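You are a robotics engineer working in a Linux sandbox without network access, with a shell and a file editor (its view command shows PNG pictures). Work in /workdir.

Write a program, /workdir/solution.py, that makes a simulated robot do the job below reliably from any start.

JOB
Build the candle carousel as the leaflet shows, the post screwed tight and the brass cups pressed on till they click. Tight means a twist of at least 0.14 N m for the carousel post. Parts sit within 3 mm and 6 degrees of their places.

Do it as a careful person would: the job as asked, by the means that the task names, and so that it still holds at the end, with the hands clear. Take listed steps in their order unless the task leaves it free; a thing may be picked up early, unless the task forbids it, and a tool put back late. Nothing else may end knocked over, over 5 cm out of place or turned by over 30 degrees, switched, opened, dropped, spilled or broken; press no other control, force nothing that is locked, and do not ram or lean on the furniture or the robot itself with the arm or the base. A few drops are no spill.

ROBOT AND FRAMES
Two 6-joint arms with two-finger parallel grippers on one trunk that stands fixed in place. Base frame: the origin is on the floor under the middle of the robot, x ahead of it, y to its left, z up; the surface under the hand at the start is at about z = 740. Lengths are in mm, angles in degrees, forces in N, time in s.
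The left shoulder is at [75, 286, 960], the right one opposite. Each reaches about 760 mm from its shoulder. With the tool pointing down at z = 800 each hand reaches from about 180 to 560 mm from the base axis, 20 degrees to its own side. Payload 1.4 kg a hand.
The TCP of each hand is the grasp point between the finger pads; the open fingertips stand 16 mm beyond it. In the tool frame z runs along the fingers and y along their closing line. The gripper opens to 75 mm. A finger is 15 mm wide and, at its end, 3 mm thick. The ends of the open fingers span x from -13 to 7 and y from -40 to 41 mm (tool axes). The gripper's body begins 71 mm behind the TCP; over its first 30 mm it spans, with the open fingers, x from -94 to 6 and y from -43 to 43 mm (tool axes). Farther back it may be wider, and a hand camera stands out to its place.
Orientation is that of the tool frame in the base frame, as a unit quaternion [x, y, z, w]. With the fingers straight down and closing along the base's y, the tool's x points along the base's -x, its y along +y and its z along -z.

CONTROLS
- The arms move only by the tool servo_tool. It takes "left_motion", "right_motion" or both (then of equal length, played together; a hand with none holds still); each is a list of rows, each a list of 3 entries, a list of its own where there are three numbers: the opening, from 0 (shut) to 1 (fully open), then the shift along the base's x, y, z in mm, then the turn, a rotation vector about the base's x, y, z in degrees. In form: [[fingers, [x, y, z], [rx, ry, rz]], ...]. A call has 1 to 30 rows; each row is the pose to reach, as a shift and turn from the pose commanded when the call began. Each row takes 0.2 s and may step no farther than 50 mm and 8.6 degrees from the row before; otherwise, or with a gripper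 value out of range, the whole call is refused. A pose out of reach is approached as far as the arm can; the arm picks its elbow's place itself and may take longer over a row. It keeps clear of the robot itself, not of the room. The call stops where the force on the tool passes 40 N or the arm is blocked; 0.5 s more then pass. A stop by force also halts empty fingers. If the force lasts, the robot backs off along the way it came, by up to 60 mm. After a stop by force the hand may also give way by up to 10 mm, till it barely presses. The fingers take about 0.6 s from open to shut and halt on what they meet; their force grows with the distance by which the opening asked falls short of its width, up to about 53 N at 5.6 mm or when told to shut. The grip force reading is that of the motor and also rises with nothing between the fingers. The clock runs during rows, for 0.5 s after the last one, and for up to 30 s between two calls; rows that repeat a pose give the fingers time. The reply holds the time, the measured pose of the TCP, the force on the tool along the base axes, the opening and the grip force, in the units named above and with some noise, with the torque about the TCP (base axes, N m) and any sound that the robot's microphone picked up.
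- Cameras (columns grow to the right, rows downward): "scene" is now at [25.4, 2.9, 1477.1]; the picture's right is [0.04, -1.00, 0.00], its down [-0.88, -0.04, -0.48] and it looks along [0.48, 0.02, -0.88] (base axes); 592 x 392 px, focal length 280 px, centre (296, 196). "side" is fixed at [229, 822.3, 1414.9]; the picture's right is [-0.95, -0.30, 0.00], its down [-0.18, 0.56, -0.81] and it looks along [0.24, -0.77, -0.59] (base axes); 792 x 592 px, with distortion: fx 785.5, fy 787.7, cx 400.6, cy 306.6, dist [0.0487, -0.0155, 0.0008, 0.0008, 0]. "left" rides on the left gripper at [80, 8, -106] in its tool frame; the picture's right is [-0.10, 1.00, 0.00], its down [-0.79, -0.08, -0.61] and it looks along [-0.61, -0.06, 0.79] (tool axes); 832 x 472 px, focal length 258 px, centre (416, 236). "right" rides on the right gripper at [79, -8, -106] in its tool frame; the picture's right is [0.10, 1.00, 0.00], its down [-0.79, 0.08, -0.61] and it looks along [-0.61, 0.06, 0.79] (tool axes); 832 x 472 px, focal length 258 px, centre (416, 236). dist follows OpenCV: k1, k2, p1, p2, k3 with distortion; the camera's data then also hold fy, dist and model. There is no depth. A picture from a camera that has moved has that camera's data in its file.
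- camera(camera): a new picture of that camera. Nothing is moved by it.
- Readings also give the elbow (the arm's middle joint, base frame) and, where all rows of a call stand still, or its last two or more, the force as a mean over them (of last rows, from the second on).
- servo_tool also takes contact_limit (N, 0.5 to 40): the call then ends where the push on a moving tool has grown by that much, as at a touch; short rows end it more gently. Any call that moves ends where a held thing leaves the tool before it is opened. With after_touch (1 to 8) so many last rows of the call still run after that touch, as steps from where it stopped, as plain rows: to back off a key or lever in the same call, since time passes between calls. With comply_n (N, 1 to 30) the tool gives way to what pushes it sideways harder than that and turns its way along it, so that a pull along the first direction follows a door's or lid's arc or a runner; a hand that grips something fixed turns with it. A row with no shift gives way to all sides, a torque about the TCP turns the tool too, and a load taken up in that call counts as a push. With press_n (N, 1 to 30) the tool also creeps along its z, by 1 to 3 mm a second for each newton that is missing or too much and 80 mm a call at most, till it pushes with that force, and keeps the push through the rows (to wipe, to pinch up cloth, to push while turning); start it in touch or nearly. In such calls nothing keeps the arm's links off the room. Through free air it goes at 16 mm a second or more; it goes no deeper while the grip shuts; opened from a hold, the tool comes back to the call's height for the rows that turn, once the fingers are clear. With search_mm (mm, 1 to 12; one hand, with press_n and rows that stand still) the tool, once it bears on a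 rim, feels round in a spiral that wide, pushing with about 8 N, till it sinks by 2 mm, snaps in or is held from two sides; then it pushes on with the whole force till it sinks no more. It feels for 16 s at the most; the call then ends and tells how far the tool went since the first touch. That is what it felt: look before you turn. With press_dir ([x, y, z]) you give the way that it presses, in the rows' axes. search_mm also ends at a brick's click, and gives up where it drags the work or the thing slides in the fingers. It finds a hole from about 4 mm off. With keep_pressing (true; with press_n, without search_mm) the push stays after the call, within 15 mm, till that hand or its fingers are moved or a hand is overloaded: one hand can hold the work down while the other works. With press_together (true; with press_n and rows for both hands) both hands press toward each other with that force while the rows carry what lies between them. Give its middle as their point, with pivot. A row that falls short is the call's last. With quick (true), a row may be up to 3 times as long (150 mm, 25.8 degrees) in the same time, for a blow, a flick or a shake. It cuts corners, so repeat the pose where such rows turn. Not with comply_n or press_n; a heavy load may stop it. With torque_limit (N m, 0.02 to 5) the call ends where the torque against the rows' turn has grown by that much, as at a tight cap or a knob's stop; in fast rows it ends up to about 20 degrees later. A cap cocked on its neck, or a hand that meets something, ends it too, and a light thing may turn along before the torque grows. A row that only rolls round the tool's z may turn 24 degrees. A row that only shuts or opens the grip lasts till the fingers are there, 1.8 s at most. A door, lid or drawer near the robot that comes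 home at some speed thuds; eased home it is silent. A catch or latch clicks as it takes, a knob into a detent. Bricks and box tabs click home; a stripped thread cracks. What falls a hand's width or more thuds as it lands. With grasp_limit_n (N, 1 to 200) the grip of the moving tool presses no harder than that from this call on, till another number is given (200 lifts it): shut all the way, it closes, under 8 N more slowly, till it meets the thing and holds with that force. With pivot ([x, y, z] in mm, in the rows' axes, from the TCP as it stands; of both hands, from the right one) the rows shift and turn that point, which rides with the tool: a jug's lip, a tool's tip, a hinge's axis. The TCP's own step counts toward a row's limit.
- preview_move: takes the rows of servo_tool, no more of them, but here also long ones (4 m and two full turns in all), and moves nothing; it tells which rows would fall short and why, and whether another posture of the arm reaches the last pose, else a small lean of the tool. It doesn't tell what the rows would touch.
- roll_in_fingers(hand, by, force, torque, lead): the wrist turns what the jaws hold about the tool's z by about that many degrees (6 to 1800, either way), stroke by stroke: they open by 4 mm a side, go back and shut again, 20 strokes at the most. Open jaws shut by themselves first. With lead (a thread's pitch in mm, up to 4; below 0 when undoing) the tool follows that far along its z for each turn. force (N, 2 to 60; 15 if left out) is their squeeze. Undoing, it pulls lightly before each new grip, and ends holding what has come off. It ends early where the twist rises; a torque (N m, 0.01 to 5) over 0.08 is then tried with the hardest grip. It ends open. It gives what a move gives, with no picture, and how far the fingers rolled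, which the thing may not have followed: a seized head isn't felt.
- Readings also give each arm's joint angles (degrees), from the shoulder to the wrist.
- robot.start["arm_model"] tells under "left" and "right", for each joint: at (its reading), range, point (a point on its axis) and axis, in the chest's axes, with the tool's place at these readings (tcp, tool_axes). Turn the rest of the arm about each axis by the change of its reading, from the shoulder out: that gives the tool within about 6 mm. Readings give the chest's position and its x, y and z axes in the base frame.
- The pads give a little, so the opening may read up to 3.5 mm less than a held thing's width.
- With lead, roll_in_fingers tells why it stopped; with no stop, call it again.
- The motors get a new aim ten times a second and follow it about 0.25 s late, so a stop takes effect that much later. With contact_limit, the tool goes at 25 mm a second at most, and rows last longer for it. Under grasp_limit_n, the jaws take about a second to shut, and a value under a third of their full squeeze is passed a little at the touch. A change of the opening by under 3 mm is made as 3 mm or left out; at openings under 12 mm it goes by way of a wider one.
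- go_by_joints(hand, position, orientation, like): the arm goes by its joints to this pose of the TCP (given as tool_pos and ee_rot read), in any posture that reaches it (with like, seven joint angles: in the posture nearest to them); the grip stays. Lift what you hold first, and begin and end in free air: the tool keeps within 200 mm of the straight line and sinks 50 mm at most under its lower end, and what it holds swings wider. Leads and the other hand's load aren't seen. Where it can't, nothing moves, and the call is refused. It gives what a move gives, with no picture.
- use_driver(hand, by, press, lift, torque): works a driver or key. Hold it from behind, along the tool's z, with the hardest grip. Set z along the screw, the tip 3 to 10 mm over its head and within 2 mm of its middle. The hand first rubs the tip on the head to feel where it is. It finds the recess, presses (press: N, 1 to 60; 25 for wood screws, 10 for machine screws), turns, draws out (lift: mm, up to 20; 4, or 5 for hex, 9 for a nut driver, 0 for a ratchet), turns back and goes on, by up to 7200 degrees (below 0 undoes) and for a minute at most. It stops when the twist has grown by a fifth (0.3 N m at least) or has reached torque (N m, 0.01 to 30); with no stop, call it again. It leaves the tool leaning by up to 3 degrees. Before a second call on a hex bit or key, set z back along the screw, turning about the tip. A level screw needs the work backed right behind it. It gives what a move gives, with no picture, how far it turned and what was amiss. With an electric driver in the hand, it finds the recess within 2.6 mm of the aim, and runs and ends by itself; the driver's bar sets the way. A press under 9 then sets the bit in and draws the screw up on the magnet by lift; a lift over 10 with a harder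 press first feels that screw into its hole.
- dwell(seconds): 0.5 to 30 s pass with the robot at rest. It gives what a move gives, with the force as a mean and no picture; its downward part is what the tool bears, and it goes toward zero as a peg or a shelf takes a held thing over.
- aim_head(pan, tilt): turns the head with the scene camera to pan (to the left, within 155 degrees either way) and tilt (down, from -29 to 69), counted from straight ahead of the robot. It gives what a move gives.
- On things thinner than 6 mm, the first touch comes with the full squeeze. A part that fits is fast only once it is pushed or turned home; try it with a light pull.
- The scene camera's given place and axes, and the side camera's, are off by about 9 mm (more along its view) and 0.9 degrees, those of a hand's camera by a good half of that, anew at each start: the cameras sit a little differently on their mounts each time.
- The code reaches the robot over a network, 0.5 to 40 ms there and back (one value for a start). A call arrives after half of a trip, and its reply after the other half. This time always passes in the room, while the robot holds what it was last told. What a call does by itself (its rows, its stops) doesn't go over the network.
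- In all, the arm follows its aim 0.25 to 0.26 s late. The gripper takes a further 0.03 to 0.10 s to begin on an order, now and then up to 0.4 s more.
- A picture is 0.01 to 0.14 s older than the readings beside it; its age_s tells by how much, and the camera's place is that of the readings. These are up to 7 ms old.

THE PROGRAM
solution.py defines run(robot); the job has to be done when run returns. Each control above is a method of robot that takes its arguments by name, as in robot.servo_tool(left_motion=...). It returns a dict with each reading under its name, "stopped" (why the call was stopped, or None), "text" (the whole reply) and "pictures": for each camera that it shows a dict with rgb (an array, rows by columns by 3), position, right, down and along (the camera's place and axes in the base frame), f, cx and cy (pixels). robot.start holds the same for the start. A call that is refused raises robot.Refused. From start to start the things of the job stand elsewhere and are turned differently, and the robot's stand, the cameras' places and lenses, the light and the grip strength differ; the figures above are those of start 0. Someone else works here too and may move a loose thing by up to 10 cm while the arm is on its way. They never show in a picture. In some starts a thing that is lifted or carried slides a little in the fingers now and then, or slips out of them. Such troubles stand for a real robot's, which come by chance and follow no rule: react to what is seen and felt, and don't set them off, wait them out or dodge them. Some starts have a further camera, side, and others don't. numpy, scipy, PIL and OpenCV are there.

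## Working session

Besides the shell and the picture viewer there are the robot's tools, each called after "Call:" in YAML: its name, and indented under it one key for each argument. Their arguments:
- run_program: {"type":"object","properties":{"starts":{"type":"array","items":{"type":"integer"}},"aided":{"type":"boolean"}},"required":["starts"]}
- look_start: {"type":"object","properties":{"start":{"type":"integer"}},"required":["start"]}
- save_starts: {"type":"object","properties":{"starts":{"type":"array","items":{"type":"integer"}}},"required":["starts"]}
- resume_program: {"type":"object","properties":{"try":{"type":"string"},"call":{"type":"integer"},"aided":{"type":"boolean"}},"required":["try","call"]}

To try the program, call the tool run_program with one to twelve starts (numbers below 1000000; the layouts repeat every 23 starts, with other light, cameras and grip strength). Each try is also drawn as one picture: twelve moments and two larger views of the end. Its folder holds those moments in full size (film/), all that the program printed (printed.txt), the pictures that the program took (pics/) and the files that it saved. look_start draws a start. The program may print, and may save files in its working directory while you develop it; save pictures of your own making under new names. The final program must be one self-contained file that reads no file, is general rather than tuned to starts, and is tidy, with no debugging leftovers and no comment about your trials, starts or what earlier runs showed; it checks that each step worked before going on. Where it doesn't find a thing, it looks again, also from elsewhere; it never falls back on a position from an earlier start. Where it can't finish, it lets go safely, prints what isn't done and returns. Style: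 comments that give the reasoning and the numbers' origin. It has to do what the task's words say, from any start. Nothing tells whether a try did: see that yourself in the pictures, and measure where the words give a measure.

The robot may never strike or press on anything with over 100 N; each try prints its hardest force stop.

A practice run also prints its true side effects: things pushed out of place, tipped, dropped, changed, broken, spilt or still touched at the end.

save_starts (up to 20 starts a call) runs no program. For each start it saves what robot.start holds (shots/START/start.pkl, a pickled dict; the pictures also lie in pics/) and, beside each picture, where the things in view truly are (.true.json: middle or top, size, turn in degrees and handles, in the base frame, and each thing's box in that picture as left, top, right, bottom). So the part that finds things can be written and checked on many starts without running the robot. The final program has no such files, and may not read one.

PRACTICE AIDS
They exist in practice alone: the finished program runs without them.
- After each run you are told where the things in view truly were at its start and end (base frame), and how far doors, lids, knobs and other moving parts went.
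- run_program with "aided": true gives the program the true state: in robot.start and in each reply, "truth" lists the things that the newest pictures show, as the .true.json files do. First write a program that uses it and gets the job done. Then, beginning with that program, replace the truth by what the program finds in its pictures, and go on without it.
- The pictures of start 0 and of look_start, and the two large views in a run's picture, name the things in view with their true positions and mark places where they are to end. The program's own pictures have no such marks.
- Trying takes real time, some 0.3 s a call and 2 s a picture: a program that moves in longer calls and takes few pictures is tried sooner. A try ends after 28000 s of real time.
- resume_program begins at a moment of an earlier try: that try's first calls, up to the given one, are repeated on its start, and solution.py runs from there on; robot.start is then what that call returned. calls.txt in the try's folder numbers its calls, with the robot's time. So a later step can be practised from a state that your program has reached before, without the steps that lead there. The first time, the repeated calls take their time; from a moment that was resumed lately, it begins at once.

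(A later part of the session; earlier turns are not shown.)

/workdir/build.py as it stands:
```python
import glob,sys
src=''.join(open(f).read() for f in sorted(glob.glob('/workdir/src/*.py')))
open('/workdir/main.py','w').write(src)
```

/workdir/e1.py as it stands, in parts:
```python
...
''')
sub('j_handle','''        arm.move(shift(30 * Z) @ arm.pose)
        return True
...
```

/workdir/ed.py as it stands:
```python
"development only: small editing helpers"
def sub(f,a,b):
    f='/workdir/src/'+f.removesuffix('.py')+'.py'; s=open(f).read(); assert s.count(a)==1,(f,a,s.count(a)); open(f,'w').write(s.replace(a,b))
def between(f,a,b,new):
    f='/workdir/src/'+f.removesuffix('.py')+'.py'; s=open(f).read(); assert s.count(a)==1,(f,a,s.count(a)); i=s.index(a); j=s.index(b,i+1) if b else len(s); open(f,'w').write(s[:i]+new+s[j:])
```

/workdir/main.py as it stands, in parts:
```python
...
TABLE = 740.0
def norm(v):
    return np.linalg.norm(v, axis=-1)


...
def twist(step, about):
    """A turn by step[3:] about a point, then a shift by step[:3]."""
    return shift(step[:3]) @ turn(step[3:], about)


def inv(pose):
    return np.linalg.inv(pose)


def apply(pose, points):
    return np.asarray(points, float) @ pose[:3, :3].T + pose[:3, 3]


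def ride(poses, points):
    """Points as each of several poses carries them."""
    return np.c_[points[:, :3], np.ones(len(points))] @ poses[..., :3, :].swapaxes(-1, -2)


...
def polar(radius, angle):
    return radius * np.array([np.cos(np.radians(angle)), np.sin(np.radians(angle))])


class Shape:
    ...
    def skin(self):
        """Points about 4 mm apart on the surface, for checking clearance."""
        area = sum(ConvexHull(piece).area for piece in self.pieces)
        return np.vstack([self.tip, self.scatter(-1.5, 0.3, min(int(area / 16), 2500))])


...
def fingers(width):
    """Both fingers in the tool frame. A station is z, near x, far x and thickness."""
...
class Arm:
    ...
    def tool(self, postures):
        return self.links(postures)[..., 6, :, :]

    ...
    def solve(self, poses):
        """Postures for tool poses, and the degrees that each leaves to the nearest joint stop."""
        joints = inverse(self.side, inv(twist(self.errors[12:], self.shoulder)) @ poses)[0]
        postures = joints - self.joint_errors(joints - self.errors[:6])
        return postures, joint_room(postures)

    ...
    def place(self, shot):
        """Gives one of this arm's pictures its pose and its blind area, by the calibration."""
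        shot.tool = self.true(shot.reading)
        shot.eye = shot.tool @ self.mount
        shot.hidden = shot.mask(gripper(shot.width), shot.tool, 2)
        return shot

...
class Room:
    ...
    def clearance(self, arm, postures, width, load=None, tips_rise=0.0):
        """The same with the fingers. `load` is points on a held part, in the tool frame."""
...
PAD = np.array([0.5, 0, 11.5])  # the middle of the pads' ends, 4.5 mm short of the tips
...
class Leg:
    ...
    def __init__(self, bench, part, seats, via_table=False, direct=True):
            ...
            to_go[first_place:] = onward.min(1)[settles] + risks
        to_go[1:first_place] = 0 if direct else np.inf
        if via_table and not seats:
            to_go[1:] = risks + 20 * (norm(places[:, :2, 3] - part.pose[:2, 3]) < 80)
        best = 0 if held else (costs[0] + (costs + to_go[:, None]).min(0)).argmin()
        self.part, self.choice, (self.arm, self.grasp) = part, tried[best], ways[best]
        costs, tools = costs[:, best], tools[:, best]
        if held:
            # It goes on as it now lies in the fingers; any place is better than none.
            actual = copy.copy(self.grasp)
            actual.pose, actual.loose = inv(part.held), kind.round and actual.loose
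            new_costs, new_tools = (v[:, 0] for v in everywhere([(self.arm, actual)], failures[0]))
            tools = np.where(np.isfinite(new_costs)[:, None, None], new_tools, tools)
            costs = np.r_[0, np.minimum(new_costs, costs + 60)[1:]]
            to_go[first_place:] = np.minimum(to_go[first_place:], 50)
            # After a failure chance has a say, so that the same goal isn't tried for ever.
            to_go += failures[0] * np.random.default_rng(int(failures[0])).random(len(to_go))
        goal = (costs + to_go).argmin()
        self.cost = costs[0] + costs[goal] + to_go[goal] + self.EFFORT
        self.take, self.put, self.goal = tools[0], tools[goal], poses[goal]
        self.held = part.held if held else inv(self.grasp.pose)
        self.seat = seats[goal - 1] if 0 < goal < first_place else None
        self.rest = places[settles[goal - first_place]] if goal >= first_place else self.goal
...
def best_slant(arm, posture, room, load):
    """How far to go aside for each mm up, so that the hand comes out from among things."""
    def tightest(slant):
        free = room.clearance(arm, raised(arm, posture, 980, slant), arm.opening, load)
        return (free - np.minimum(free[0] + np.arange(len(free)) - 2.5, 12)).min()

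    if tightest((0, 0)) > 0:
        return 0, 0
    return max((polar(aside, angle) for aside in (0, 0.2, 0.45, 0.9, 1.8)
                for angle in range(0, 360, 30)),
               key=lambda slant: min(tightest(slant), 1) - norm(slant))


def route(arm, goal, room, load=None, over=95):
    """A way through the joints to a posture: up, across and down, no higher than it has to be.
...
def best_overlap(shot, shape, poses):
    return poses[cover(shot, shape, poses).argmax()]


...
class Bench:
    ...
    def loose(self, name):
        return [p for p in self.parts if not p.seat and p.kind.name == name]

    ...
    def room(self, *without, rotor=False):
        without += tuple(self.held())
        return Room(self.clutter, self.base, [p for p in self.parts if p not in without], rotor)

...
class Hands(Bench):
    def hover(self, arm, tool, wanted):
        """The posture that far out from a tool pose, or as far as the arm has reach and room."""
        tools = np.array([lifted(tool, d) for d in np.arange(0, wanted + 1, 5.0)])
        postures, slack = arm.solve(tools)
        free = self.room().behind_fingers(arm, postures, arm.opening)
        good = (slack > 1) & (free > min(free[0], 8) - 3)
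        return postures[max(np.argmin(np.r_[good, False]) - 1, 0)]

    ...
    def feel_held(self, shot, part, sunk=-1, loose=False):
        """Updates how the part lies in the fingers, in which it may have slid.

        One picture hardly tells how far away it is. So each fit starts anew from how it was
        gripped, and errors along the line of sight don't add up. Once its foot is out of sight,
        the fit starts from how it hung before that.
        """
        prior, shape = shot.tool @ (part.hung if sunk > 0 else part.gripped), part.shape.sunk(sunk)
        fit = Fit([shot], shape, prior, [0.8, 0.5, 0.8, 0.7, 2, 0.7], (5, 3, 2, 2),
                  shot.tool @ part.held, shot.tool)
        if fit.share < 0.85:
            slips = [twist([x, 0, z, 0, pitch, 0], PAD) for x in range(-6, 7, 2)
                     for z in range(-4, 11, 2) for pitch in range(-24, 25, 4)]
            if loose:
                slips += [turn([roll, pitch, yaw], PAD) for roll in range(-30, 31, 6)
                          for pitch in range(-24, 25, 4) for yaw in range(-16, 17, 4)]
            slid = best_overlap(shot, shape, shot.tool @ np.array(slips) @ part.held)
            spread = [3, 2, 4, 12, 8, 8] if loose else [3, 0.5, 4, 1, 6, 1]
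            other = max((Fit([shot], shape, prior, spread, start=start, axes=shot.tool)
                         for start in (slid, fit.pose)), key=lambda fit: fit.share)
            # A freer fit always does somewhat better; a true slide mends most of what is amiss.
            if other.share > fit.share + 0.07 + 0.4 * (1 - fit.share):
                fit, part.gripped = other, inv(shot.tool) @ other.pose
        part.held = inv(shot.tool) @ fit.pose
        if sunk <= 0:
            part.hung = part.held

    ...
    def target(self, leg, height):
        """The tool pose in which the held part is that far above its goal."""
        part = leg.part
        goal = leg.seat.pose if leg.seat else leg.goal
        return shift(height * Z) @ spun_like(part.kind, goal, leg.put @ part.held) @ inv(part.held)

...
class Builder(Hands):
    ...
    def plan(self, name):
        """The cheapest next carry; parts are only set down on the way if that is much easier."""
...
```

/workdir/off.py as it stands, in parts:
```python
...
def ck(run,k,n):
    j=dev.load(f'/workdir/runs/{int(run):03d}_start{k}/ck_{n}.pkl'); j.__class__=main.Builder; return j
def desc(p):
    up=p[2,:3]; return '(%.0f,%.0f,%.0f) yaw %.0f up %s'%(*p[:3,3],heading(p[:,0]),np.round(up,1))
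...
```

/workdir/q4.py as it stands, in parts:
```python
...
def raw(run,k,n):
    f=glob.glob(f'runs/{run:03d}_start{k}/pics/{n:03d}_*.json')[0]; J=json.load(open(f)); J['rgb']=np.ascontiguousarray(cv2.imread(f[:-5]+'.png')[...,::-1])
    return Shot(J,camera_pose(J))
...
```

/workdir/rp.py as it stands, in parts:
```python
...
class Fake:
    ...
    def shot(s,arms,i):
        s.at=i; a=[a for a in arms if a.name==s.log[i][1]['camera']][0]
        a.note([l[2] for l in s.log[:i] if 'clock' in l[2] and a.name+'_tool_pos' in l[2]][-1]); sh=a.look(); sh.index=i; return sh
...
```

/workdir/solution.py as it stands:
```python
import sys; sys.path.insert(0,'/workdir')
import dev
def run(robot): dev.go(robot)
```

View /workdir/v/a.png

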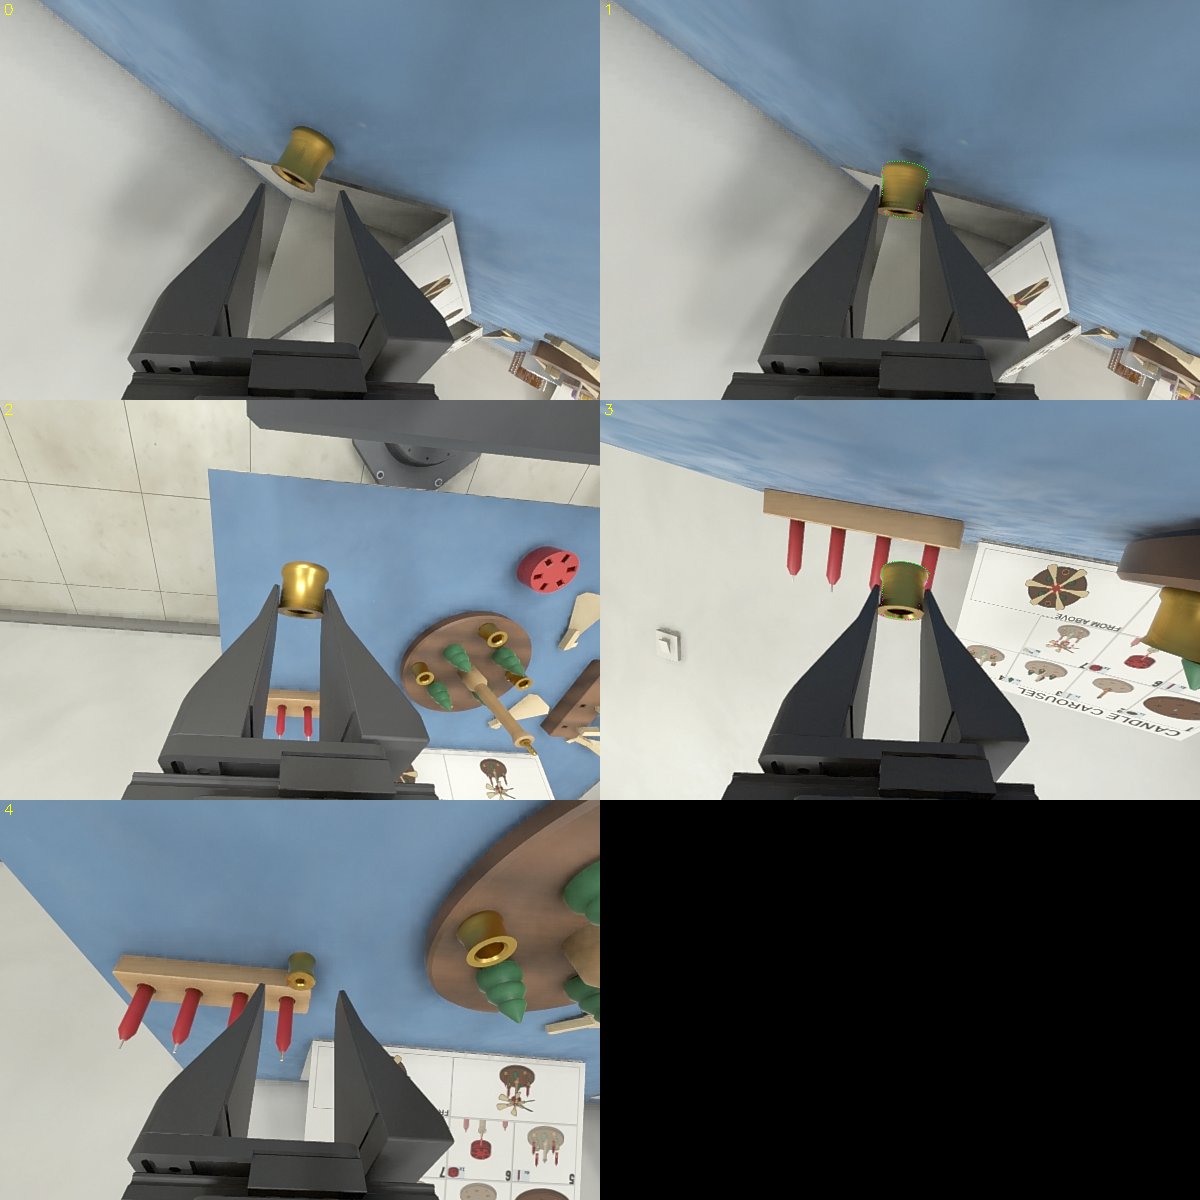

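```bash
cd /workdir; export OMP_NUM_THREADS=1 OPENBLAS_NUM_THREADS=1; cp -r src src_057; cat > q13.py <<'EOF'
from q4 import *
j=ck(56,105,356); arm=j.arms[1]; cup=j.loose('cup')[0]
leg=j.plan('cup'); rng=np.random.default_rng(0)
S=raw(55,105,453); S.reading=S.eye@inv(arm.given_mount); S.arm=arm; S.width=23.5; arm.place(S)
for _ in range(12):
    cup.held=cup.gripped=cup.hung=twist(rng.normal(size=6)*[2,0,2,0,2,0],PAD)@inv(leg.grasp.pose)
    j.feel_held(S,cup,loose=True); print(gap(cup.held,inv(leg.grasp.pose),apply(leg.grasp.pose,PAD)),'%.2f'%Fit([S],CUP,S.tool@cup.held,[.1]*6,(2,)).share)
arm.reading=S.reading; arm.load=cup; cup.choice=leg.choice; arm.opening=0; arm.aim=S.reading
cup.held=twist(np.array([0,0,1,19.6,2,-7]),PAD)@inv(leg.grasp.pose)
l2=j.plan('cup'); load=apply(cup.held,cup.shape.skin[:150]); room=j.room()
path=route(arm,j.hover(arm,j.target(l2,0),35),room,load)
print(np.round(np.c_[path,arm.tool(path)[:,:3,3],room.clearance(arm,path,0,load),room.clearance(arm,path+[0,2,0,0,0,0],0,load),room.clearance(arm,path+[0,4,0,0,0,0],0,load),room.clearance(arm,path+[0,2,0,-6,0,0],0,load)][:66:2]))
c=j.clutter; m=(c[:,1]>-300)&(c[:,1]<-200)&(c[:,0]>660); print([(x,c[m&(abs(c[:,0]-x)<3)][:,2].max(initial=0)) for x in range(670,800,12)], c[m][:,1].min())
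EOF
python q13.py
```

```text
[-0.2 -0.3  1.1 19.9  2.  -7.3] 0.85
[ 0.  -0.3  0.6 19.6  2.4 -7.5] 0.86
[  0.2  -1.5   4.4   3.4  23.6 -14.6] 0.54
[-0.1 -0.3  0.9 17.9  1.5 -9.4] 0.79
[ 0.  -0.3  0.7 19.6  2.4 -7.3] 0.85
[-0.3 -0.2  1.3 20.2  2.  -7.1] 0.79
[-0.6 -0.3  1.7 17.6  0.8 -9.2] 0.79
[ 0.1 -0.3  0.4 20.3  2.9 -6.8] 0.83
[-0.2 -0.2  1.  19.2  1.8 -8.5] 0.77
[-0.8 -0.   2.1 19.   0.7 -8.6] 0.80
[-0.6 -0.4  1.8 17.   1.  -8.8] 0.83
[-0.1 -0.3  0.9 18.9  2.  -8. ] 0.83
[[  -4.   72.   47.   13.   65.  -55.  731. -308.  774.    4.  -19.  -41.   -3.]
 [  -4.   71.   47.   15.   65.  -55.  731. -308.  784.   11.   -9.  -31.    0.]
 [  -4.   70.   47.   16.   65.  -55.  731. -308.  794.   11.    1.  -21.   -0.]
 [  -4.   70.   46.   17.   65.  -55.  731. -308.  804.   11.   11.  -11.   -0.]
 [  -4.   69.   45.   19.   65.  -55.  731. -308.  814.   11.   17.   -1.   -1.]
 [  -4.   68.   45.   21.   65.  -55.  731. -308.  824.   11.   17.    9.   -1.]
 [  -4.   67.   43.   22.   65.  -55.  731. -308.  834.   11.   17.   18.   -1.]
 [  -4.   67.   42.   24.   65.  -55.  731. -308.  844.   11.   16.   18.   -1.]
 [  -4.   67.   41.   26.   65.  -55.  731. -308.  854.   12.   16.   18.   -1.]
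 [  -4.   66.   39.   27.   65.  -55.  731. -308.  861.   16.   16.   18.    2.]
 [  -4.   66.   39.   28.   65.  -55.  731. -308.  864.   18.   16.   18.    4.]
 [  -4.   65.   41.   27.   66.  -53.  728. -307.  866.   18.   18.   18.    7.]
 [  -4.   64.   43.   27.   67.  -52.  725. -305.  867.   18.   18.   18.    9.]
 [  -4.   63.   45.   26.   68.  -51.  722. -304.  868.   18.   18.   18.   12.]
 [  -3.   61.   47.   25.   68.  -50.  718. -303.  870.   18.   18.   18.   15.]
 [  -3.   60.   49.   25.   69.  -49.  715. -301.  871.   18.   18.   18.   18.]
 [  -3.   59.   51.   24.   70.  -47.  711. -300.  873.   18.   18.   18.   18.]
 [  -3.   57.   53.   23.   71.  -46.  707. -299.  874.   18.   18.   18.   18.]
 [  -2.   56.   55.   22.   71.  -45.  703. -297.  875.   18.   18.   18.   18.]
 [  -2.   55.   57.   22.   72.  -44.  699. -296.  876.   18.   18.   18.   18.]
 [  -2.   54.   59.   21.   73.  -43.  694. -295.  878.   18.   18.   18.   18.]
 [  -2.   52.   61.   20.   73.  -41.  690. -294.  879.   18.   18.   18.   18.]
 [  -1.   51.   62.   20.   74.  -40.  685. -292.  880.   18.   18.   18.   18.]
 [  -1.   50.   64.   19.   75.  -39.  680. -291.  881.   18.   18.   18.   18.]
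 [  -1.   49.   66.   18.   76.  -38.  676. -290.  882.   18.   18.   18.   18.]
 [  -1.   47.   68.   18.   76.  -37.  671. -289.  883.   18.   18.   18.   18.]
 [  -0.   46.   70.   17.   77.  -35.  665. -288.  884.   18.   18.   18.   18.]
 [  -0.   45.   72.   16.   78.  -34.  660. -286.  884.   18.   18.   18.   18.]
 [   0.   44.   74.   15.   78.  -33.  655. -285.  885.   18.   18.   18.   18.]
 [   0.   42.   76.   15.   79.  -32.  649. -284.  886.   18.   18.   18.   18.]
 [   1.   41.   78.   14.   80.  -31.  644. -283.  887.   18.   18.   18.   18.]
 [   1.   40.   80.   13.   81.  -29.  638. -282.  887.   18.   18.   18.   18.]
 [   1.   39.   82.   13.   81.  -28.  632. -281.  888.   18.   18.   18.   18.]]
[(670, np.float64(0.0)), (682, np.float64(768.0)), (694, np.float64(792.0)), (706, np.float64(820.0)), (718, np.float64(824.0)), (730, np.float64(852.0)), (742, np.float64(880.0)), (754, np.float64(904.0)), (766, np.float64(932.0)), (778, np.float64(960.0)), (790, np.float64(968.0))] -292.0
```

```bash
cd /workdir; export OMP_NUM_THREADS=1 OPENBLAS_NUM_THREADS=1; python - <<'EOF'
from ed import *
sub('h_plan','''    """How far to go aside for each mm up, so that the hand comes out from among things."""
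''','''    """How far to go aside for each mm up, so that the hand comes out from among things.

    Beyond x = 680 stand the leaflets and the wall. There the hand draws back as it rises, since
    the trailing wrist of a stretched arm swings it forward by a centimetre or two.
    """
''')
sub('h_plan','''    if tightest((0, 0)) > 0:
        return 0, 0
''','''    usual = polar(0.45 * (arm.tool(posture)[0, 3] > 680), 180)
    if tightest(usual) > 0:
        return usual
''')
sub('h_plan','min(tightest(slant), 1) - norm(slant))','min(tightest(slant), 1) - norm(slant - usual))')
sub('h_plan','''            # It goes on as it now lies in the fingers; any place is better than none.
''','''            # It goes on as it now lies in the fingers.
''')
sub('h_plan','''            tools = np.where(np.isfinite(new_costs)[:, None, None], new_tools, tools)
            costs = np.r_[0, np.minimum(new_costs, costs + 60)[1:]]
''','''            # Any place is better than none: if need be, the hand keeps to the pose of the grasp
            # and the part lands askew.
            askew, possible = tools @ part.held, np.isfinite(new_costs)[:, None, None]
            askew[:, 2, 3] += np.maximum(TABLE - ride(askew, part.shape.corners)[..., 2].min(1), 0)
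            tools, poses = np.where(possible, new_tools, tools), np.where(possible, poses, askew)
            costs = np.r_[0, new_costs[1:first_place],
                          np.minimum(new_costs, costs + 60)[first_place:]]
''')
sub('j_handle','''            slid = best_overlap(shot, shape, shot.tool @ np.array(slips) @ part.held)
''','''            slid, slips = shot.tool @ part.held, shot.tool @ np.array(slips) @ inv(shot.tool)
            for _ in range(1 + 2 * loose):
                slid = best_overlap(shot, shape, slips @ slid)
''')
EOF
python build.py; sed -i 's/range(12)/range(30)/' q13.py; cat >> q13.py <<'EOF'
cup.held=twist(np.array([0,-1.5,4.4,3.4,23.6,-14.6]),PAD)@inv(leg.grasp.pose); l2=j.plan('cup'); print(l2.cost,desc(l2.put),desc(l2.goal),desc(j.target(l2,0)),room.clearance(arm,arm.solve(j.target(l2,0))[0][None],0))
EOF
python q13.py
```

```text
[-0.2 -0.3  1.1 19.9  2.  -7.3] 0.85
[-0.  -0.3  0.7 20.9  2.9 -6. ] 0.83
[-0.5 -0.1  1.6 20.2  1.7 -7.2] 0.76
[-0.1 -0.2  0.9 19.2  2.  -8.2] 0.80
[ 0.  -0.3  0.7 19.6  2.4 -7.3] 0.85
[-0.3 -0.2  1.3 20.2  2.  -7.1] 0.79
[-0.7 -0.2  2.  17.4  0.4 -9.6] 0.74
[ 0.1 -0.4  0.6 19.7  2.6 -7. ] 0.81
[-0.2 -0.2  1.  19.2  1.8 -8.5] 0.77
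[-0.7 -0.4  1.9 16.7  0.7 -9.1] 0.83
[-0.7 -0.2  1.8 20.6  1.7 -6.3] 0.76
[ 0.2 -0.8  0.7 15.8  0.8 -7.8] 0.75
[-0.7  0.   1.9 19.2  0.9 -8.6] 0.80
[ -0.4  -0.3   1.3  16.7   0.7 -10.4] 0.82
[-0.7 -0.2  2.  17.5  0.4 -9.4] 0.75
[-0.2 -0.3  1.  20.3  2.4 -6.6] 0.86
[ 0.  -0.3  0.6 19.1  2.3 -7.9] 0.86
[-0.4 -0.2  1.3 20.3  2.1 -6.9] 0.80
[-0.6 -0.2  1.6 20.3  1.7 -6.9] 0.76
[-0.4 -0.3  1.4 20.8  2.4 -5.9] 0.82
[-0.1 -0.2  0.8 19.6  2.2 -7.6] 0.80
[-0.4 -0.2  1.4 19.   1.4 -8.2] 0.77
[-0.2 -0.2  1.  20.3  2.4 -7. ] 0.82
[-0.7 -0.1  1.9 19.5  1.1 -8. ] 0.75
[ 0.1 -0.4  0.5 20.4  2.9 -6.5] 0.84
[-0.1 -0.3  0.8 19.8  2.4 -7.4] 0.82
[ 0.  -0.3  0.7 20.   2.6 -6.9] 0.85
[-0.5 -0.3  1.7 18.3  1.3 -8.1] 0.85
[-0.1 -0.3  0.8 20.8  2.8 -6. ] 0.85
[-0.1 -0.3  0.8 17.6  1.5 -9.6] 0.80
[[  -4.   72.   47.   13.   65.  -55.  731. -308.  774.    4.  -19.  -41.   -3.]
 [  -4.   71.   49.   13.   65.  -55.  729. -308.  779.    9.  -13.  -35.    0.]
 [  -4.   70.   50.   13.   65.  -55.  726. -308.  784.   14.   -8.  -30.    2.]
 [  -4.   68.   52.   13.   65.  -55.  724. -308.  791.   18.   -2.  -23.    4.]
 [  -4.   66.   54.   13.   65.  -55.  721. -308.  797.   18.    5.  -17.    7.]
 [  -4.   65.   56.   13.   65.  -55.  717. -308.  804.   18.   12.  -10.   10.]
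 [  -4.   63.   57.   13.   65.  -55.  715. -308.  811.   18.   18.   -3.   12.]
 [  -4.   62.   58.   13.   65.  -55.  712. -308.  817.   18.   18.    4.   15.]
 [  -4.   60.   60.   13.   65.  -55.  708. -308.  824.   18.   18.   11.   18.]
 [  -4.   59.   61.   14.   65.  -55.  706. -308.  831.   18.   18.   12.   18.]
 [  -4.   58.   62.   14.   65.  -55.  703. -308.  837.   18.   18.   12.   18.]
 [  -4.   56.   63.   14.   65.  -55.  699. -308.  844.   18.   18.   13.   18.]
 [  -5.   54.   64.   15.   65.  -55.  695. -308.  854.   18.   18.   13.   18.]
 [  -5.   52.   65.   15.   65.  -55.  690. -308.  864.   18.   18.   15.   18.]
 [  -4.   52.   66.   15.   66.  -54.  688. -307.  865.   18.   18.   12.   18.]
 [  -4.   50.   68.   15.   67.  -52.  683. -305.  866.   18.   18.    9.   18.]
 [  -4.   49.   70.   14.   68.  -51.  677. -304.  867.   18.   18.    7.   18.]
 [  -3.   48.   72.   13.   69.  -49.  672. -302.  869.   18.   18.    8.   18.]
 [  -3.   46.   74.   13.   70.  -47.  666. -300.  870.   18.   18.   10.   18.]
 [  -3.   45.   76.   12.   71.  -46.  660. -299.  871.   18.   18.   15.   18.]
 [  -2.   44.   78.   12.   72.  -44.  655. -297.  872.   18.   18.   18.   18.]
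 [  -2.   42.   80.   11.   73.  -42.  649. -295.  873.   18.   18.   18.   18.]
 [  -2.   41.   82.   10.   74.  -41.  642. -294.  874.   18.   18.   18.   18.]
 [  -1.   40.   84.   10.   75.  -39.  636. -292.  875.   18.   18.   18.   18.]
 [  -1.   38.   86.    9.   76.  -37.  630. -291.  876.   18.   18.   18.   18.]
 [  -1.   37.   88.    8.   77.  -36.  623. -289.  877.   18.   18.   18.   18.]
 [  -0.   36.   90.    8.   78.  -34.  617. -288.  877.   18.   18.   18.   18.]
 [  -0.   34.   92.    7.   79.  -33.  610. -287.  878.   18.   18.   18.   18.]
 [   0.   33.   94.    7.   80.  -31.  603. -286.  878.   18.   18.   18.   18.]
 [   1.   32.   96.    6.   81.  -29.  596. -284.  879.   18.   18.   18.   18.]
 [   1.   30.   98.    5.   82.  -28.  589. -283.  879.   18.   18.   18.   18.]
 [   1.   29.  100.    5.   83.  -26.  582. -282.  880.   18.   18.   16.   18.]
 [   2.   28.  102.    4.   84.  -24.  575. -281.  880.   18.   18.   13.   18.]]
[(670, np.float64(0.0)), (682, np.float64(768.0)), (694, np.float64(792.0)), (706, np.float64(820.0)), (718, np.float64(824.0)), (730, np.float64(852.0)), (742, np.float64(880.0)), (754, np.float64(904.0)), (766, np.float64(932.0)), (778, np.float64(960.0)), (790, np.float64(968.0))] -292.0
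66.49875020480965 (392,-277,765) yaw -158 up [-0.6 -0.4 -0.6] (396,-286,745) yaw -5 up [-0.4 -0.2  0.9] (392,-277,770) yaw -158 up [-0.6 -0.4 -0.6] [15.6]
```

```bash
cd /workdir; awk 'length>100{print FILENAME": "FNR}' main.py; python -m pyflakes main.py 2>&1 | head; grep -n -i "start [0-9]\|run [0-9]\|trial\|debug" main.py; cp -r src src_058; cp main.py single_058.py; cp main.py solution.py; wc -l solution.py
```

```text
python3.13: No module named pyflakes
2561 solution.py
```

Call:
run_program:
  starts: [106,107,108,109,110,111,112,113,114,115]

```text
start 106: the program ran to its end; ended at 1795 s after 1112 calls; force stops 0; side effects: none; picture: runs/058_start106/film.png
truly, at the start (base frame, mm): carousel base middle [443.0, 47.0, 757.0], turned -89.0 degrees; red taper candle middle [565.0, -156.0, 785.0], turned -93.0 degrees; wax fir tree middle [404.0, 192.0, 768.0], turned -3.0 degrees; red taper candle middle [563.0, -201.0, 785.0], turned -93.0 degrees; wax fir tree middle [642.0, -126.0, 768.0], turned 159.0 degrees; red taper candle middle [561.0, -246.0, 785.0], turned -93.0 degrees; wax fir tree middle [389.0, -133.0, 768.0], turned 36.0 degrees; red taper candle middle [559.0, -291.0, 785.0], turned -93.0 degrees; wax fir tree middle [325.0, -196.0, 768.0], turned 9.0 degrees; rotor hub middle [340.0, 210.0, 755.0], turned -90.0 degrees; rotor vane middle [289.0, 96.0, 750.0], turned 76.0 degrees; rotor vane middle [460.0, 369.0, 750.0], turned 171.0 degrees; rotor vane middle [629.0, 334.0, 750.0], turned -67.0 degrees; rotor vane middle [558.0, 194.0, 750.0], turned -156.0 degrees; rotor vane middle [465.0, 241.0, 764.0], turned -96.0 degrees; rotor vane middle [313.0, 306.0, 750.0], turned -157.0 degrees
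truly, at the end (base frame, mm): carousel base middle [443.0, 47.0, 757.0], turned -88.0 degrees; red taper candle middle [365.0, 45.0, 811.0], turned -47.0 degrees; wax fir tree middle [406.0, 7.0, 783.0], turned -63.0 degrees; red taper candle middle [445.0, -31.0, 811.0], turned -132.0 degrees; wax fir tree middle [480.0, 86.0, 783.0], turned 6.0 degrees; red taper candle middle [521.0, 50.0, 811.0], turned -40.0 degrees; wax fir tree middle [403.0, 84.0, 783.0], turned 51.0 degrees; red taper candle middle [441.0, 125.0, 811.0], turned -14.0 degrees; wax fir tree middle [482.0, 9.0, 783.0], turned -87.0 degrees; rotor hub middle [443.0, 47.0, 903.0], turned 105.0 degrees; rotor vane middle [426.0, 109.0, 918.0], turned 105.0 degrees; rotor vane middle [505.0, 30.0, 918.0], turned -15.0 degrees; rotor vane middle [459.0, -15.0, 918.0], turned -75.0 degrees; rotor vane middle [397.0, 2.0, 918.0], turned -135.0 degrees; rotor vane middle [381.0, 64.0, 918.0], turned 165.0 degrees; rotor vane middle [488.0, 92.0, 918.0], turned 45.0 degrees
The carousel is built.

start 107: the program ran to its end; ended at 1848 s after 1047 calls; force stops 0; side effects: none; picture: runs/058_start107/film.png
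truly, at the start (base frame, mm): carousel base middle [402.0, -39.0, 757.0], turned -90.0 degrees; red taper candle middle [438.0, -268.0, 785.0], turned -83.0 degrees; wax fir tree middle [219.0, -129.0, 768.0], turned -82.0 degrees; red taper candle middle [444.0, -313.0, 785.0], turned -83.0 degrees; wax fir tree middle [555.0, -267.0, 768.0], turned -63.0 degrees; red taper candle middle [450.0, -358.0, 785.0], turned -83.0 degrees; wax fir tree middle [255.0, -406.0, 768.0], turned -21.0 degrees; red taper candle middle [456.0, -402.0, 785.0], turned -83.0 degrees; wax fir tree middle [634.0, -339.0, 768.0], turned -50.0 degrees; rotor hub middle [200.0, 57.0, 755.0], turned 6.0 degrees; rotor vane middle [293.0, 106.0, 750.0], turned 169.0 degrees; rotor vane middle [440.0, 246.0, 764.0], turned 90.0 degrees; rotor vane middle [590.0, 252.0, 750.0], turned 152.0 degrees; rotor vane middle [384.0, 128.0, 764.0], turned -90.0 degrees; rotor vane middle [321.0, 204.0, 750.0], turned -102.0 degrees; rotor vane middle [523.0, 160.0, 762.0], turned 58.0 degrees
truly, at the end (base frame, mm): carousel base middle [402.0, -38.0, 757.0], turned -90.0 degrees; red taper candle middle [324.0, -39.0, 811.0], turned -22.0 degrees; wax fir tree middle [364.0, -77.0, 783.0], turned -71.0 degrees; red taper candle middle [480.0, -38.0, 811.0], turned -2.0 degrees; wax fir tree middle [440.0, -77.0, 783.0], turned 8.0 degrees; red taper candle middle [402.0, 39.0, 811.0], turned 4.0 degrees; wax fir tree middle [364.0, 0.0, 783.0], turned 132.0 degrees; red taper candle middle [403.0, -116.0, 811.0], turned -15.0 degrees; wax fir tree middle [440.0, 0.0, 783.0], turned 47.0 degrees; rotor hub middle [403.0, -38.0, 903.0], turned 8.0 degrees; rotor vane middle [466.0, -29.0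, 918.0], turned 8.0 degrees; rotor vane middle [426.0, 21.0, 918.0], turned 68.0 degrees; rotor vane middle [363.0, 12.0, 918.0], turned 128.0 degrees; rotor vane middle [379.0, -98.0, 918.0], turned -112.0 degrees; rotor vane middle [442.0, -89.0, 918.0], turned -52.0 degrees; rotor vane middle [339.0, -48.0, 918.0], turned -172.0 degrees
Trouble: a cup is not where it was
Trouble: something keeps the fingers from a hub
The carousel is built.

start 108: the program ran to its end; ended at 1562 s after 952 calls; force stops 0; side effects: none; picture: runs/058_start108/film.png
truly, at the start (base frame, mm): carousel base middle [450.0, -105.0, 757.0], turned -90.0 degrees; red taper candle middle [536.0, -285.0, 785.0], turned -95.0 degrees; wax fir tree middle [248.0, -248.0, 768.0], turned -3.0 degrees; red taper candle middle [532.0, -329.0, 785.0], turned -95.0 degrees; wax fir tree middle [261.0, -135.0, 768.0], turned 0.0 degrees; red taper candle middle [528.0, -374.0, 785.0], turned -95.0 degrees; wax fir tree middle [462.0, -366.0, 768.0], turned -173.0 degrees; red taper candle middle [524.0, -419.0, 785.0], turned -95.0 degrees; wax fir tree middle [413.0, -261.0, 768.0], turned 133.0 degrees; rotor hub middle [450.0, 69.0, 755.0], turned -80.0 degrees; rotor vane middle [590.0, -50.0, 750.0], turned 102.0 degrees; rotor vane middle [559.0, 226.0, 764.0], turned 91.0 degrees; rotor vane middle [615.0, 227.0, 764.0], turned 91.0 degrees; rotor vane middle [287.0, 45.0, 750.0], turned -29.0 degrees; rotor vane middle [358.0, 207.0, 750.0], turned -4.0 degrees; rotor vane middle [621.0, 67.0, 750.0], turned -97.0 degrees
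truly, at the end (base frame, mm): carousel base middle [450.0, -106.0, 757.0], turned -89.0 degrees; red taper candle middle [372.0, -107.0, 811.0], turned -135.0 degrees; wax fir tree middle [488.0, -144.0, 783.0], turned -172.0 degrees; red taper candle middle [528.0, -104.0, 811.0], turned -10.0 degrees; wax fir tree middle [413.0, -144.0, 783.0], turned -144.0 degrees; red taper candle middle [449.0, -28.0, 811.0], turned -10.0 degrees; wax fir tree middle [488.0, -67.0, 783.0], turned 19.0 degrees; red taper candle middle [451.0, -183.0, 811.0], turned -20.0 degrees; wax fir tree middle [411.0, -68.0, 783.0], turned -143.0 degrees; rotor hub middle [450.0, -106.0, 903.0], turned -24.0 degrees; rotor vane middle [398.0, -143.0, 918.0], turned -144.0 degrees; rotor vane middle [502.0, -68.0, 918.0], turned 36.0 degrees; rotor vane middle [457.0, -170.0, 918.0], turned -84.0 degrees; rotor vane middle [509.0, -132.0, 918.0], turned -24.0 degrees; rotor vane middle [392.0, -80.0, 918.0], turned 156.0 degrees; rotor vane middle [444.0, -42.0, 918.0], turned 96.0 degrees
The carousel is built.

start 109: the program ran to its end; ended at 1727 s after 1126 calls; force stops 0; side effects: none; picture: runs/058_start109/film.png
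truly, at the start (base frame, mm): carousel base middle [500.0, 45.0, 757.0], turned -90.0 degrees; red taper candle middle [557.0, -148.0, 785.0], turned -83.0 degrees; wax fir tree middle [727.0, -244.0, 768.0], turned -174.0 degrees; red taper candle middle [562.0, -193.0, 785.0], turned -83.0 degrees; wax fir tree middle [367.0, -233.0, 768.0], turned 21.0 degrees; red taper candle middle [567.0, -238.0, 785.0], turned -83.0 degrees; wax fir tree middle [673.0, 0.0, 768.0], turned -168.0 degrees; red taper candle middle [572.0, -282.0, 785.0], turned -83.0 degrees; wax fir tree middle [433.0, -108.0, 768.0], turned -131.0 degrees; rotor hub middle [318.0, 215.0, 755.0], turned 23.0 degrees; rotor vane middle [484.0, 346.0, 764.0], turned 90.0 degrees; rotor vane middle [540.0, 346.0, 764.0], turned 90.0 degrees; rotor vane middle [687.0, 357.0, 750.0], turned -82.0 degrees; rotor vane middle [352.0, 327.0, 750.0], turned 103.0 degrees; rotor vane middle [540.0, 228.0, 764.0], turned -90.0 degrees; rotor vane middle [631.0, 191.0, 750.0], turned 174.0 degrees
truly, at the end (base frame, mm): carousel base middle [461.0, 49.0, 757.0], turned -88.0 degrees; red taper candle middle [465.0, -29.0, 811.0], turned -131.0 degrees; wax fir tree middle [502.0, 13.0, 783.0], turned 42.0 degrees; red taper candle middle [458.0, 128.0, 811.0], turned -37.0 degrees; wax fir tree middle [425.0, 10.0, 783.0], turned -63.0 degrees; red taper candle middle [539.0, 53.0, 811.0], turned -47.0 degrees; wax fir tree middle [498.0, 89.0, 783.0], turned -21.0 degrees; red taper candle middle [383.0, 46.0, 811.0], turned 40.0 degrees; wax fir tree middle [422.0, 86.0, 783.0], turned 4.0 degrees; rotor hub middle [461.0, 49.0, 903.0], turned -146.0 degrees; rotor vane middle [408.0, 14.0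, 918.0], turned -146.0 degrees; rotor vane middle [404.0, 78.0, 918.0], turned 154.0 degrees; rotor vane middle [466.0, -15.0, 918.0], turned -86.0 degrees; rotor vane middle [515.0, 85.0, 918.0], turned 34.0 degrees; rotor vane middle [457.0, 113.0, 918.0], turned 94.0 degrees; rotor vane middle [519.0, 21.0, 918.0], turned -26.0 degrees
The carousel is built.

start 110: the program ran to its end; ended at 1501 s after 881 calls; force stops 0; side effects: none; picture: runs/058_start110/film.png
truly, at the start (base frame, mm): carousel base middle [450.0, -5.0, 757.0], turned -90.0 degrees; red taper candle middle [500.0, -185.0, 785.0], turned -100.0 degrees; wax fir tree middle [563.0, -160.0, 768.0], turned -105.0 degrees; red taper candle middle [492.0, -230.0, 785.0], turned -100.0 degrees; wax fir tree middle [594.0, -257.0, 768.0], turned -121.0 degrees; red taper candle middle [484.0, -274.0, 785.0], turned -100.0 degrees; wax fir tree middle [294.0, -133.0, 768.0], turned -19.0 degrees; red taper candle middle [477.0, -318.0, 785.0], turned -100.0 degrees; wax fir tree middle [380.0, -202.0, 768.0], turned -103.0 degrees; rotor hub middle [266.0, 105.0, 755.0], turned 80.0 degrees; rotor vane middle [596.0, 1.0, 750.0], turned -103.0 degrees; rotor vane middle [661.0, 309.0, 750.0], turned -59.0 degrees; rotor vane middle [296.0, 285.0, 750.0], turned 179.0 degrees; rotor vane middle [403.0, 159.0, 750.0], turned -157.0 degrees; rotor vane middle [496.0, 201.0, 764.0], turned -90.0 degrees; rotor vane middle [552.0, 201.0, 764.0], turned -90.0 degrees
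truly, at the end (base frame, mm): carousel base middle [450.0, -5.0, 757.0], turned -89.0 degrees; red taper candle middle [451.0, -83.0, 811.0], turned -116.0 degrees; wax fir tree middle [411.0, 32.0, 783.0], turned 47.0 degrees; red taper candle middle [372.0, -6.0, 811.0], turned -62.0 degrees; wax fir tree middle [487.0, 33.0, 783.0], turned 2.0 degrees; red taper candle middle [449.0, 73.0, 811.0], turned -145.0 degrees; wax fir tree middle [412.0, -44.0, 783.0], turned -139.0 degrees; red taper candle middle [528.0, -4.0, 811.0], turned -62.0 degrees; wax fir tree middle [489.0, -43.0, 783.0], turned 128.0 degrees; rotor hub middle [450.0, -5.0, 903.0], turned 36.0 degrees; rotor vane middle [443.0, 59.0, 918.0], turned 96.0 degrees; rotor vane middle [392.0, 22.0, 919.0], turned 154.0 degrees; rotor vane middle [502.0, 33.0, 918.0], turned 36.0 degrees; rotor vane middle [398.0, -43.0, 918.0], turned -144.0 degrees; rotor vane middle [457.0, -69.0, 918.0], turned -84.0 degrees; rotor vane middle [509.0, -31.0, 918.0], turned -24.0 degrees
The carousel is built.

start 111: the program ran to its end; ended at 1626 s after 946 calls; force stops 0; side effects: none; picture: runs/058_start111/film.png
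truly, at the start (base frame, mm): carousel base middle [280.0, 38.0, 757.0], turned 91.0 degrees; red taper candle middle [466.0, -218.0, 785.0], turned -93.0 degrees; wax fir tree middle [280.0, -293.0, 768.0], turned 1.0 degrees; red taper candle middle [463.0, -263.0, 785.0], turned -93.0 degrees; wax fir tree middle [519.0, -59.0, 768.0], turned 10.0 degrees; red taper candle middle [460.0, -308.0, 785.0], turned -93.0 degrees; wax fir tree middle [532.0, -206.0, 768.0], turned 99.0 degrees; red taper candle middle [458.0, -353.0, 785.0], turned -93.0 degrees; wax fir tree middle [530.0, -268.0, 768.0], turned -80.0 degrees; rotor hub middle [438.0, -54.0, 755.0], turned -178.0 degrees; rotor vane middle [516.0, 65.0, 750.0], turned -31.0 degrees; rotor vane middle [440.0, 335.0, 750.0], turned 31.0 degrees; rotor vane middle [692.0, 258.0, 750.0], turned 17.0 degrees; rotor vane middle [245.0, 267.0, 750.0], turned 115.0 degrees; rotor vane middle [421.0, 174.0, 764.0], turned -92.0 degrees; rotor vane middle [510.0, 158.0, 750.0], turned 0.0 degrees
truly, at the end (base frame, mm): carousel base middle [312.0, 41.0, 757.0], turned 95.0 degrees; red taper candle middle [390.0, 47.0, 811.0], turned -104.0 degrees; wax fir tree middle [353.0, 6.0, 783.0], turned 56.0 degrees; red taper candle middle [305.0, 119.0, 811.0], turned -86.0 degrees; wax fir tree middle [276.0, -1.0, 783.0], turned 25.0 degrees; red taper candle middle [318.0, -37.0, 811.0], turned -121.0 degrees; wax fir tree middle [347.0, 82.0, 783.0], turned 131.0 degrees; red taper candle middle [234.0, 34.0, 811.0], turned -3.0 degrees; wax fir tree middle [271.0, 76.0, 783.0], turned 20.0 degrees; rotor hub middle [311.0, 41.0, 903.0], turned 167.0 degrees; rotor vane middle [356.0, 87.0, 918.0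], turned 47.0 degrees; rotor vane middle [267.0, -6.0, 918.0], turned -133.0 degrees; rotor vane middle [293.0, 102.0, 918.0], turned 107.0 degrees; rotor vane middle [249.0, 55.0, 918.0], turned 167.0 degrees; rotor vane middle [330.0, -21.0, 918.0], turned -73.0 degrees; rotor vane middle [374.0, 26.0, 918.0], turned -13.0 degrees
Trouble: the left arm was stopped on its way: out of reach
The carousel is built.

start 112: the program ran to its end; ended at 1436 s after 856 calls; force stops 0; side effects: none; picture: runs/058_start112/film.png
truly, at the start (base frame, mm): carousel base middle [402.0, -45.0, 757.0], turned -93.0 degrees; red taper candle middle [389.0, -232.0, 785.0], turned -89.0 degrees; wax fir tree middle [543.0, -144.0, 768.0], turned -175.0 degrees; red taper candle middle [389.0, -277.0, 785.0], turned -89.0 degrees; wax fir tree middle [481.0, -335.0, 768.0], turned -92.0 degrees; red taper candle middle [390.0, -322.0, 785.0], turned -89.0 degrees; wax fir tree middle [224.0, -256.0, 768.0], turned -127.0 degrees; red taper candle middle [390.0, -367.0, 785.0], turned -89.0 degrees; wax fir tree middle [327.0, -341.0, 768.0], turned 132.0 degrees; rotor hub middle [250.0, 242.0, 755.0], turned -158.0 degrees; rotor vane middle [241.0, 52.0, 750.0], turned -99.0 degrees; rotor vane middle [468.0, 271.0, 764.0], turned 82.0 degrees; rotor vane middle [523.0, 263.0, 764.0], turned 82.0 degrees; rotor vane middle [328.0, 274.0, 750.0], turned 75.0 degrees; rotor vane middle [346.0, 99.0, 750.0], turned 156.0 degrees; rotor vane middle [506.0, 147.0, 764.0], turned -98.0 degrees
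truly, at the end (base frame, mm): carousel base middle [403.0, -44.0, 757.0], turned -91.0 degrees; red taper candle middle [405.0, 33.0, 811.0], turned -94.0 degrees; wax fir tree middle [364.0, -81.0, 783.0], turned 173.0 degrees; red taper candle middle [481.0, -46.0, 811.0], turned -13.0 degrees; wax fir tree middle [440.0, -84.0, 783.0], turned -68.0 degrees; red taper candle middle [325.0, -43.0, 811.0], turned 39.0 degrees; wax fir tree middle [442.0, -7.0, 783.0], turned -81.0 degrees; red taper candle middle [401.0, -123.0, 811.0], turned -18.0 degrees; wax fir tree middle [366.0, -6.0, 783.0], turned -49.0 degrees; rotor hub middle [403.0, -45.0, 903.0], turned -13.0 degrees; rotor vane middle [466.0, -59.0, 918.0], turned -13.0 degrees; rotor vane middle [422.0, -106.0, 918.0], turned -73.0 degrees; rotor vane middle [447.0, 2.0, 918.0], turned 47.0 degrees; rotor vane middle [359.0, -91.0, 918.0], turned -133.0 degrees; rotor vane middle [341.0, -30.0, 918.0], turned 167.0 degrees; rotor vane middle [385.0, 17.0, 918.0], turned 107.0 degrees
Trouble: the right arm was stopped on its way: out of reach
The carousel is built.

start 113: the program ran to its end; ended at 1582 s after 1005 calls; force stops 0; side effects: none; picture: runs/058_start113/film.png
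truly, at the start (base frame, mm): carousel base middle [500.0, 45.0, 757.0], turned -90.0 degrees; red taper candle middle [473.0, -114.0, 785.0], turned -80.0 degrees; wax fir tree middle [674.0, 28.0, 768.0], turned 152.0 degrees; red taper candle middle [481.0, -159.0, 785.0], turned -80.0 degrees; wax fir tree middle [561.0, -146.0, 768.0], turned 13.0 degrees; red taper candle middle [488.0, -203.0, 785.0], turned -80.0 degrees; wax fir tree middle [394.0, -185.0, 768.0], turned -116.0 degrees; red taper candle middle [496.0, -247.0, 785.0], turned -80.0 degrees; wax fir tree middle [309.0, -296.0, 768.0], turned -12.0 degrees; rotor hub middle [362.0, 229.0, 755.0], turned 48.0 degrees; rotor vane middle [484.0, 346.0, 764.0], turned 90.0 degrees; rotor vane middle [540.0, 346.0, 764.0], turned 90.0 degrees; rotor vane middle [660.0, 402.0, 750.0], turned 21.0 degrees; rotor vane middle [484.0, 228.0, 764.0], turned -90.0 degrees; rotor vane middle [632.0, 205.0, 750.0], turned -16.0 degrees; rotor vane middle [369.0, 341.0, 750.0], turned 105.0 degrees
truly, at the end (base frame, mm): carousel base middle [461.0, 48.0, 757.0], turned -88.0 degrees; red taper candle middle [464.0, -30.0, 811.0], turned -132.0 degrees; wax fir tree middle [498.0, 87.0, 783.0], turned -161.0 degrees; red taper candle middle [458.0, 126.0, 811.0], turned -32.0 degrees; wax fir tree middle [421.0, 85.0, 783.0], turned -173.0 degrees; red taper candle middle [539.0, 51.0, 811.0], turned -42.0 degrees; wax fir tree middle [501.0, 12.0, 783.0], turned 76.0 degrees; red taper candle middle [383.0, 45.0, 811.0], turned 39.0 degrees; wax fir tree middle [425.0, 9.0, 783.0], turned -74.0 degrees; rotor hub middle [461.0, 48.0, 903.0], turned 31.0 degrees; rotor vane middle [405.0, 79.0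, 918.0], turned 151.0 degrees; rotor vane middle [462.0, -16.0, 918.0], turned -89.0 degrees; rotor vane middle [460.0, 112.0, 918.0], turned 91.0 degrees; rotor vane middle [517.0, 17.0, 918.0], turned -29.0 degrees; rotor vane middle [516.0, 81.0, 918.0], turned 31.0 degrees; rotor vane middle [406.0, 15.0, 918.0], turned -149.0 degrees
The carousel is built.

start 114: the program ran to its end; ended at 1495 s after 927 calls; force stops 0; side effects: none; picture: runs/058_start114/film.png
truly, at the start (base frame, mm): carousel base middle [410.0, -27.0, 757.0], turned -92.0 degrees; red taper candle middle [534.0, -192.0, 785.0], turned -89.0 degrees; wax fir tree middle [384.0, -331.0, 768.0], turned -95.0 degrees; red taper candle middle [534.0, -237.0, 785.0], turned -89.0 degrees; wax fir tree middle [613.0, -85.0, 768.0], turned 157.0 degrees; red taper candle middle [535.0, -282.0, 785.0], turned -89.0 degrees; wax fir tree middle [242.0, -99.0, 768.0], turned -25.0 degrees; red taper candle middle [535.0, -327.0, 785.0], turned -89.0 degrees; wax fir tree middle [309.0, -344.0, 768.0], turned -164.0 degrees; rotor hub middle [297.0, 159.0, 755.0], turned 159.0 degrees; rotor vane middle [433.0, 305.0, 764.0], turned 90.0 degrees; rotor vane middle [436.0, 129.0, 750.0], turned -161.0 degrees; rotor vane middle [545.0, 306.0, 764.0], turned 90.0 degrees; rotor vane middle [299.0, 343.0, 750.0], turned 82.0 degrees; rotor vane middle [691.0, 261.0, 750.0], turned -40.0 degrees; rotor vane middle [545.0, 188.0, 764.0], turned -90.0 degrees
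truly, at the end (base frame, mm): carousel base middle [410.0, -27.0, 757.0], turned -92.0 degrees; red taper candle middle [408.0, -106.0, 811.0], turned -126.0 degrees; wax fir tree middle [447.0, -67.0, 783.0], turned -74.0 degrees; red taper candle middle [413.0, 51.0, 811.0], turned -92.0 degrees; wax fir tree middle [450.0, 10.0, 783.0], turned -63.0 degrees; red taper candle middle [488.0, -30.0, 811.0], turned -7.0 degrees; wax fir tree middle [371.0, -64.0, 783.0], turned -37.0 degrees; red taper candle middle [332.0, -25.0, 811.0], turned 32.0 degrees; wax fir tree middle [373.0, 12.0, 783.0], turned -69.0 degrees; rotor hub middle [410.0, -27.0, 903.0], turned -29.0 degrees; rotor vane middle [466.0, -59.0, 918.0], turned -29.0 degrees; rotor vane middle [465.0, 6.0, 918.0], turned 31.0 degrees; rotor vane middle [355.0, -60.0, 918.0], turned -149.0 degrees; rotor vane middle [411.0, -91.0, 918.0], turned -89.0 degrees; rotor vane middle [410.0, 37.0, 918.0], turned 91.0 degrees; rotor vane middle [354.0, 5.0, 918.0], turned 151.0 degrees
The carousel is built.

start 115: the program ran to its end; ended at 1723 s after 946 calls; force stops 0; side effects: none; picture: runs/058_start115/film.png
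truly, at the start (base frame, mm): carousel base middle [450.0, -5.0, 757.0], turned -90.0 degrees; red taper candle middle [557.0, -210.0, 785.0], turned -109.0 degrees; wax fir tree middle [638.0, -260.0, 768.0], turned -90.0 degrees; red taper candle middle [543.0, -253.0, 785.0], turned -109.0 degrees; wax fir tree middle [297.0, -108.0, 768.0], turned -113.0 degrees; red taper candle middle [528.0, -295.0, 785.0], turned -109.0 degrees; wax fir tree middle [343.0, -280.0, 768.0], turned -18.0 degrees; red taper candle middle [513.0, -338.0, 785.0], turned -109.0 degrees; wax fir tree middle [286.0, -190.0, 768.0], turned 25.0 degrees; rotor hub middle [422.0, 332.0, 755.0], turned -119.0 degrees; rotor vane middle [468.0, 157.0, 746.0], turned -61.0 degrees; rotor vane middle [612.0, 233.0, 750.0], turned 79.0 degrees; rotor vane middle [264.0, 71.0, 750.0], turned 62.0 degrees; rotor vane middle [290.0, 250.0, 750.0], turned 170.0 degrees; rotor vane middle [623.0, 94.0, 750.0], turned -125.0 degrees; rotor vane middle [577.0, 379.0, 750.0], turned 65.0 degrees
truly, at the end (base frame, mm): carousel base middle [450.0, -5.0, 757.0], turned -89.0 degrees; red taper candle middle [451.0, -83.0, 811.0], turned -118.0 degrees; wax fir tree middle [488.0, 34.0, 783.0], turned 128.0 degrees; red taper candle middle [372.0, -6.0, 811.0], turned -63.0 degrees; wax fir tree middle [412.0, 33.0, 783.0], turned -5.0 degrees; red taper candle middle [529.0, -4.0, 811.0], turned -80.0 degrees; wax fir tree middle [489.0, -42.0, 783.0], turned -116.0 degrees; red taper candle middle [450.0, 73.0, 811.0], turned -85.0 degrees; wax fir tree middle [413.0, -43.0, 783.0], turned -79.0 degrees; rotor hub middle [451.0, -5.0, 903.0], turned -97.0 degrees; rotor vane middle [443.0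, -69.0, 918.0], turned -97.0 degrees; rotor vane middle [399.0, 33.0, 918.0], turned 143.0 degrees; rotor vane middle [458.0, 59.0, 918.0], turned 83.0 degrees; rotor vane middle [510.0, 20.0, 918.0], turned 23.0 degrees; rotor vane middle [392.0, -30.0, 918.0], turned -157.0 degrees; rotor vane middle [502.0, -43.0, 918.0], turned -37.0 degrees
The carousel is built.
```

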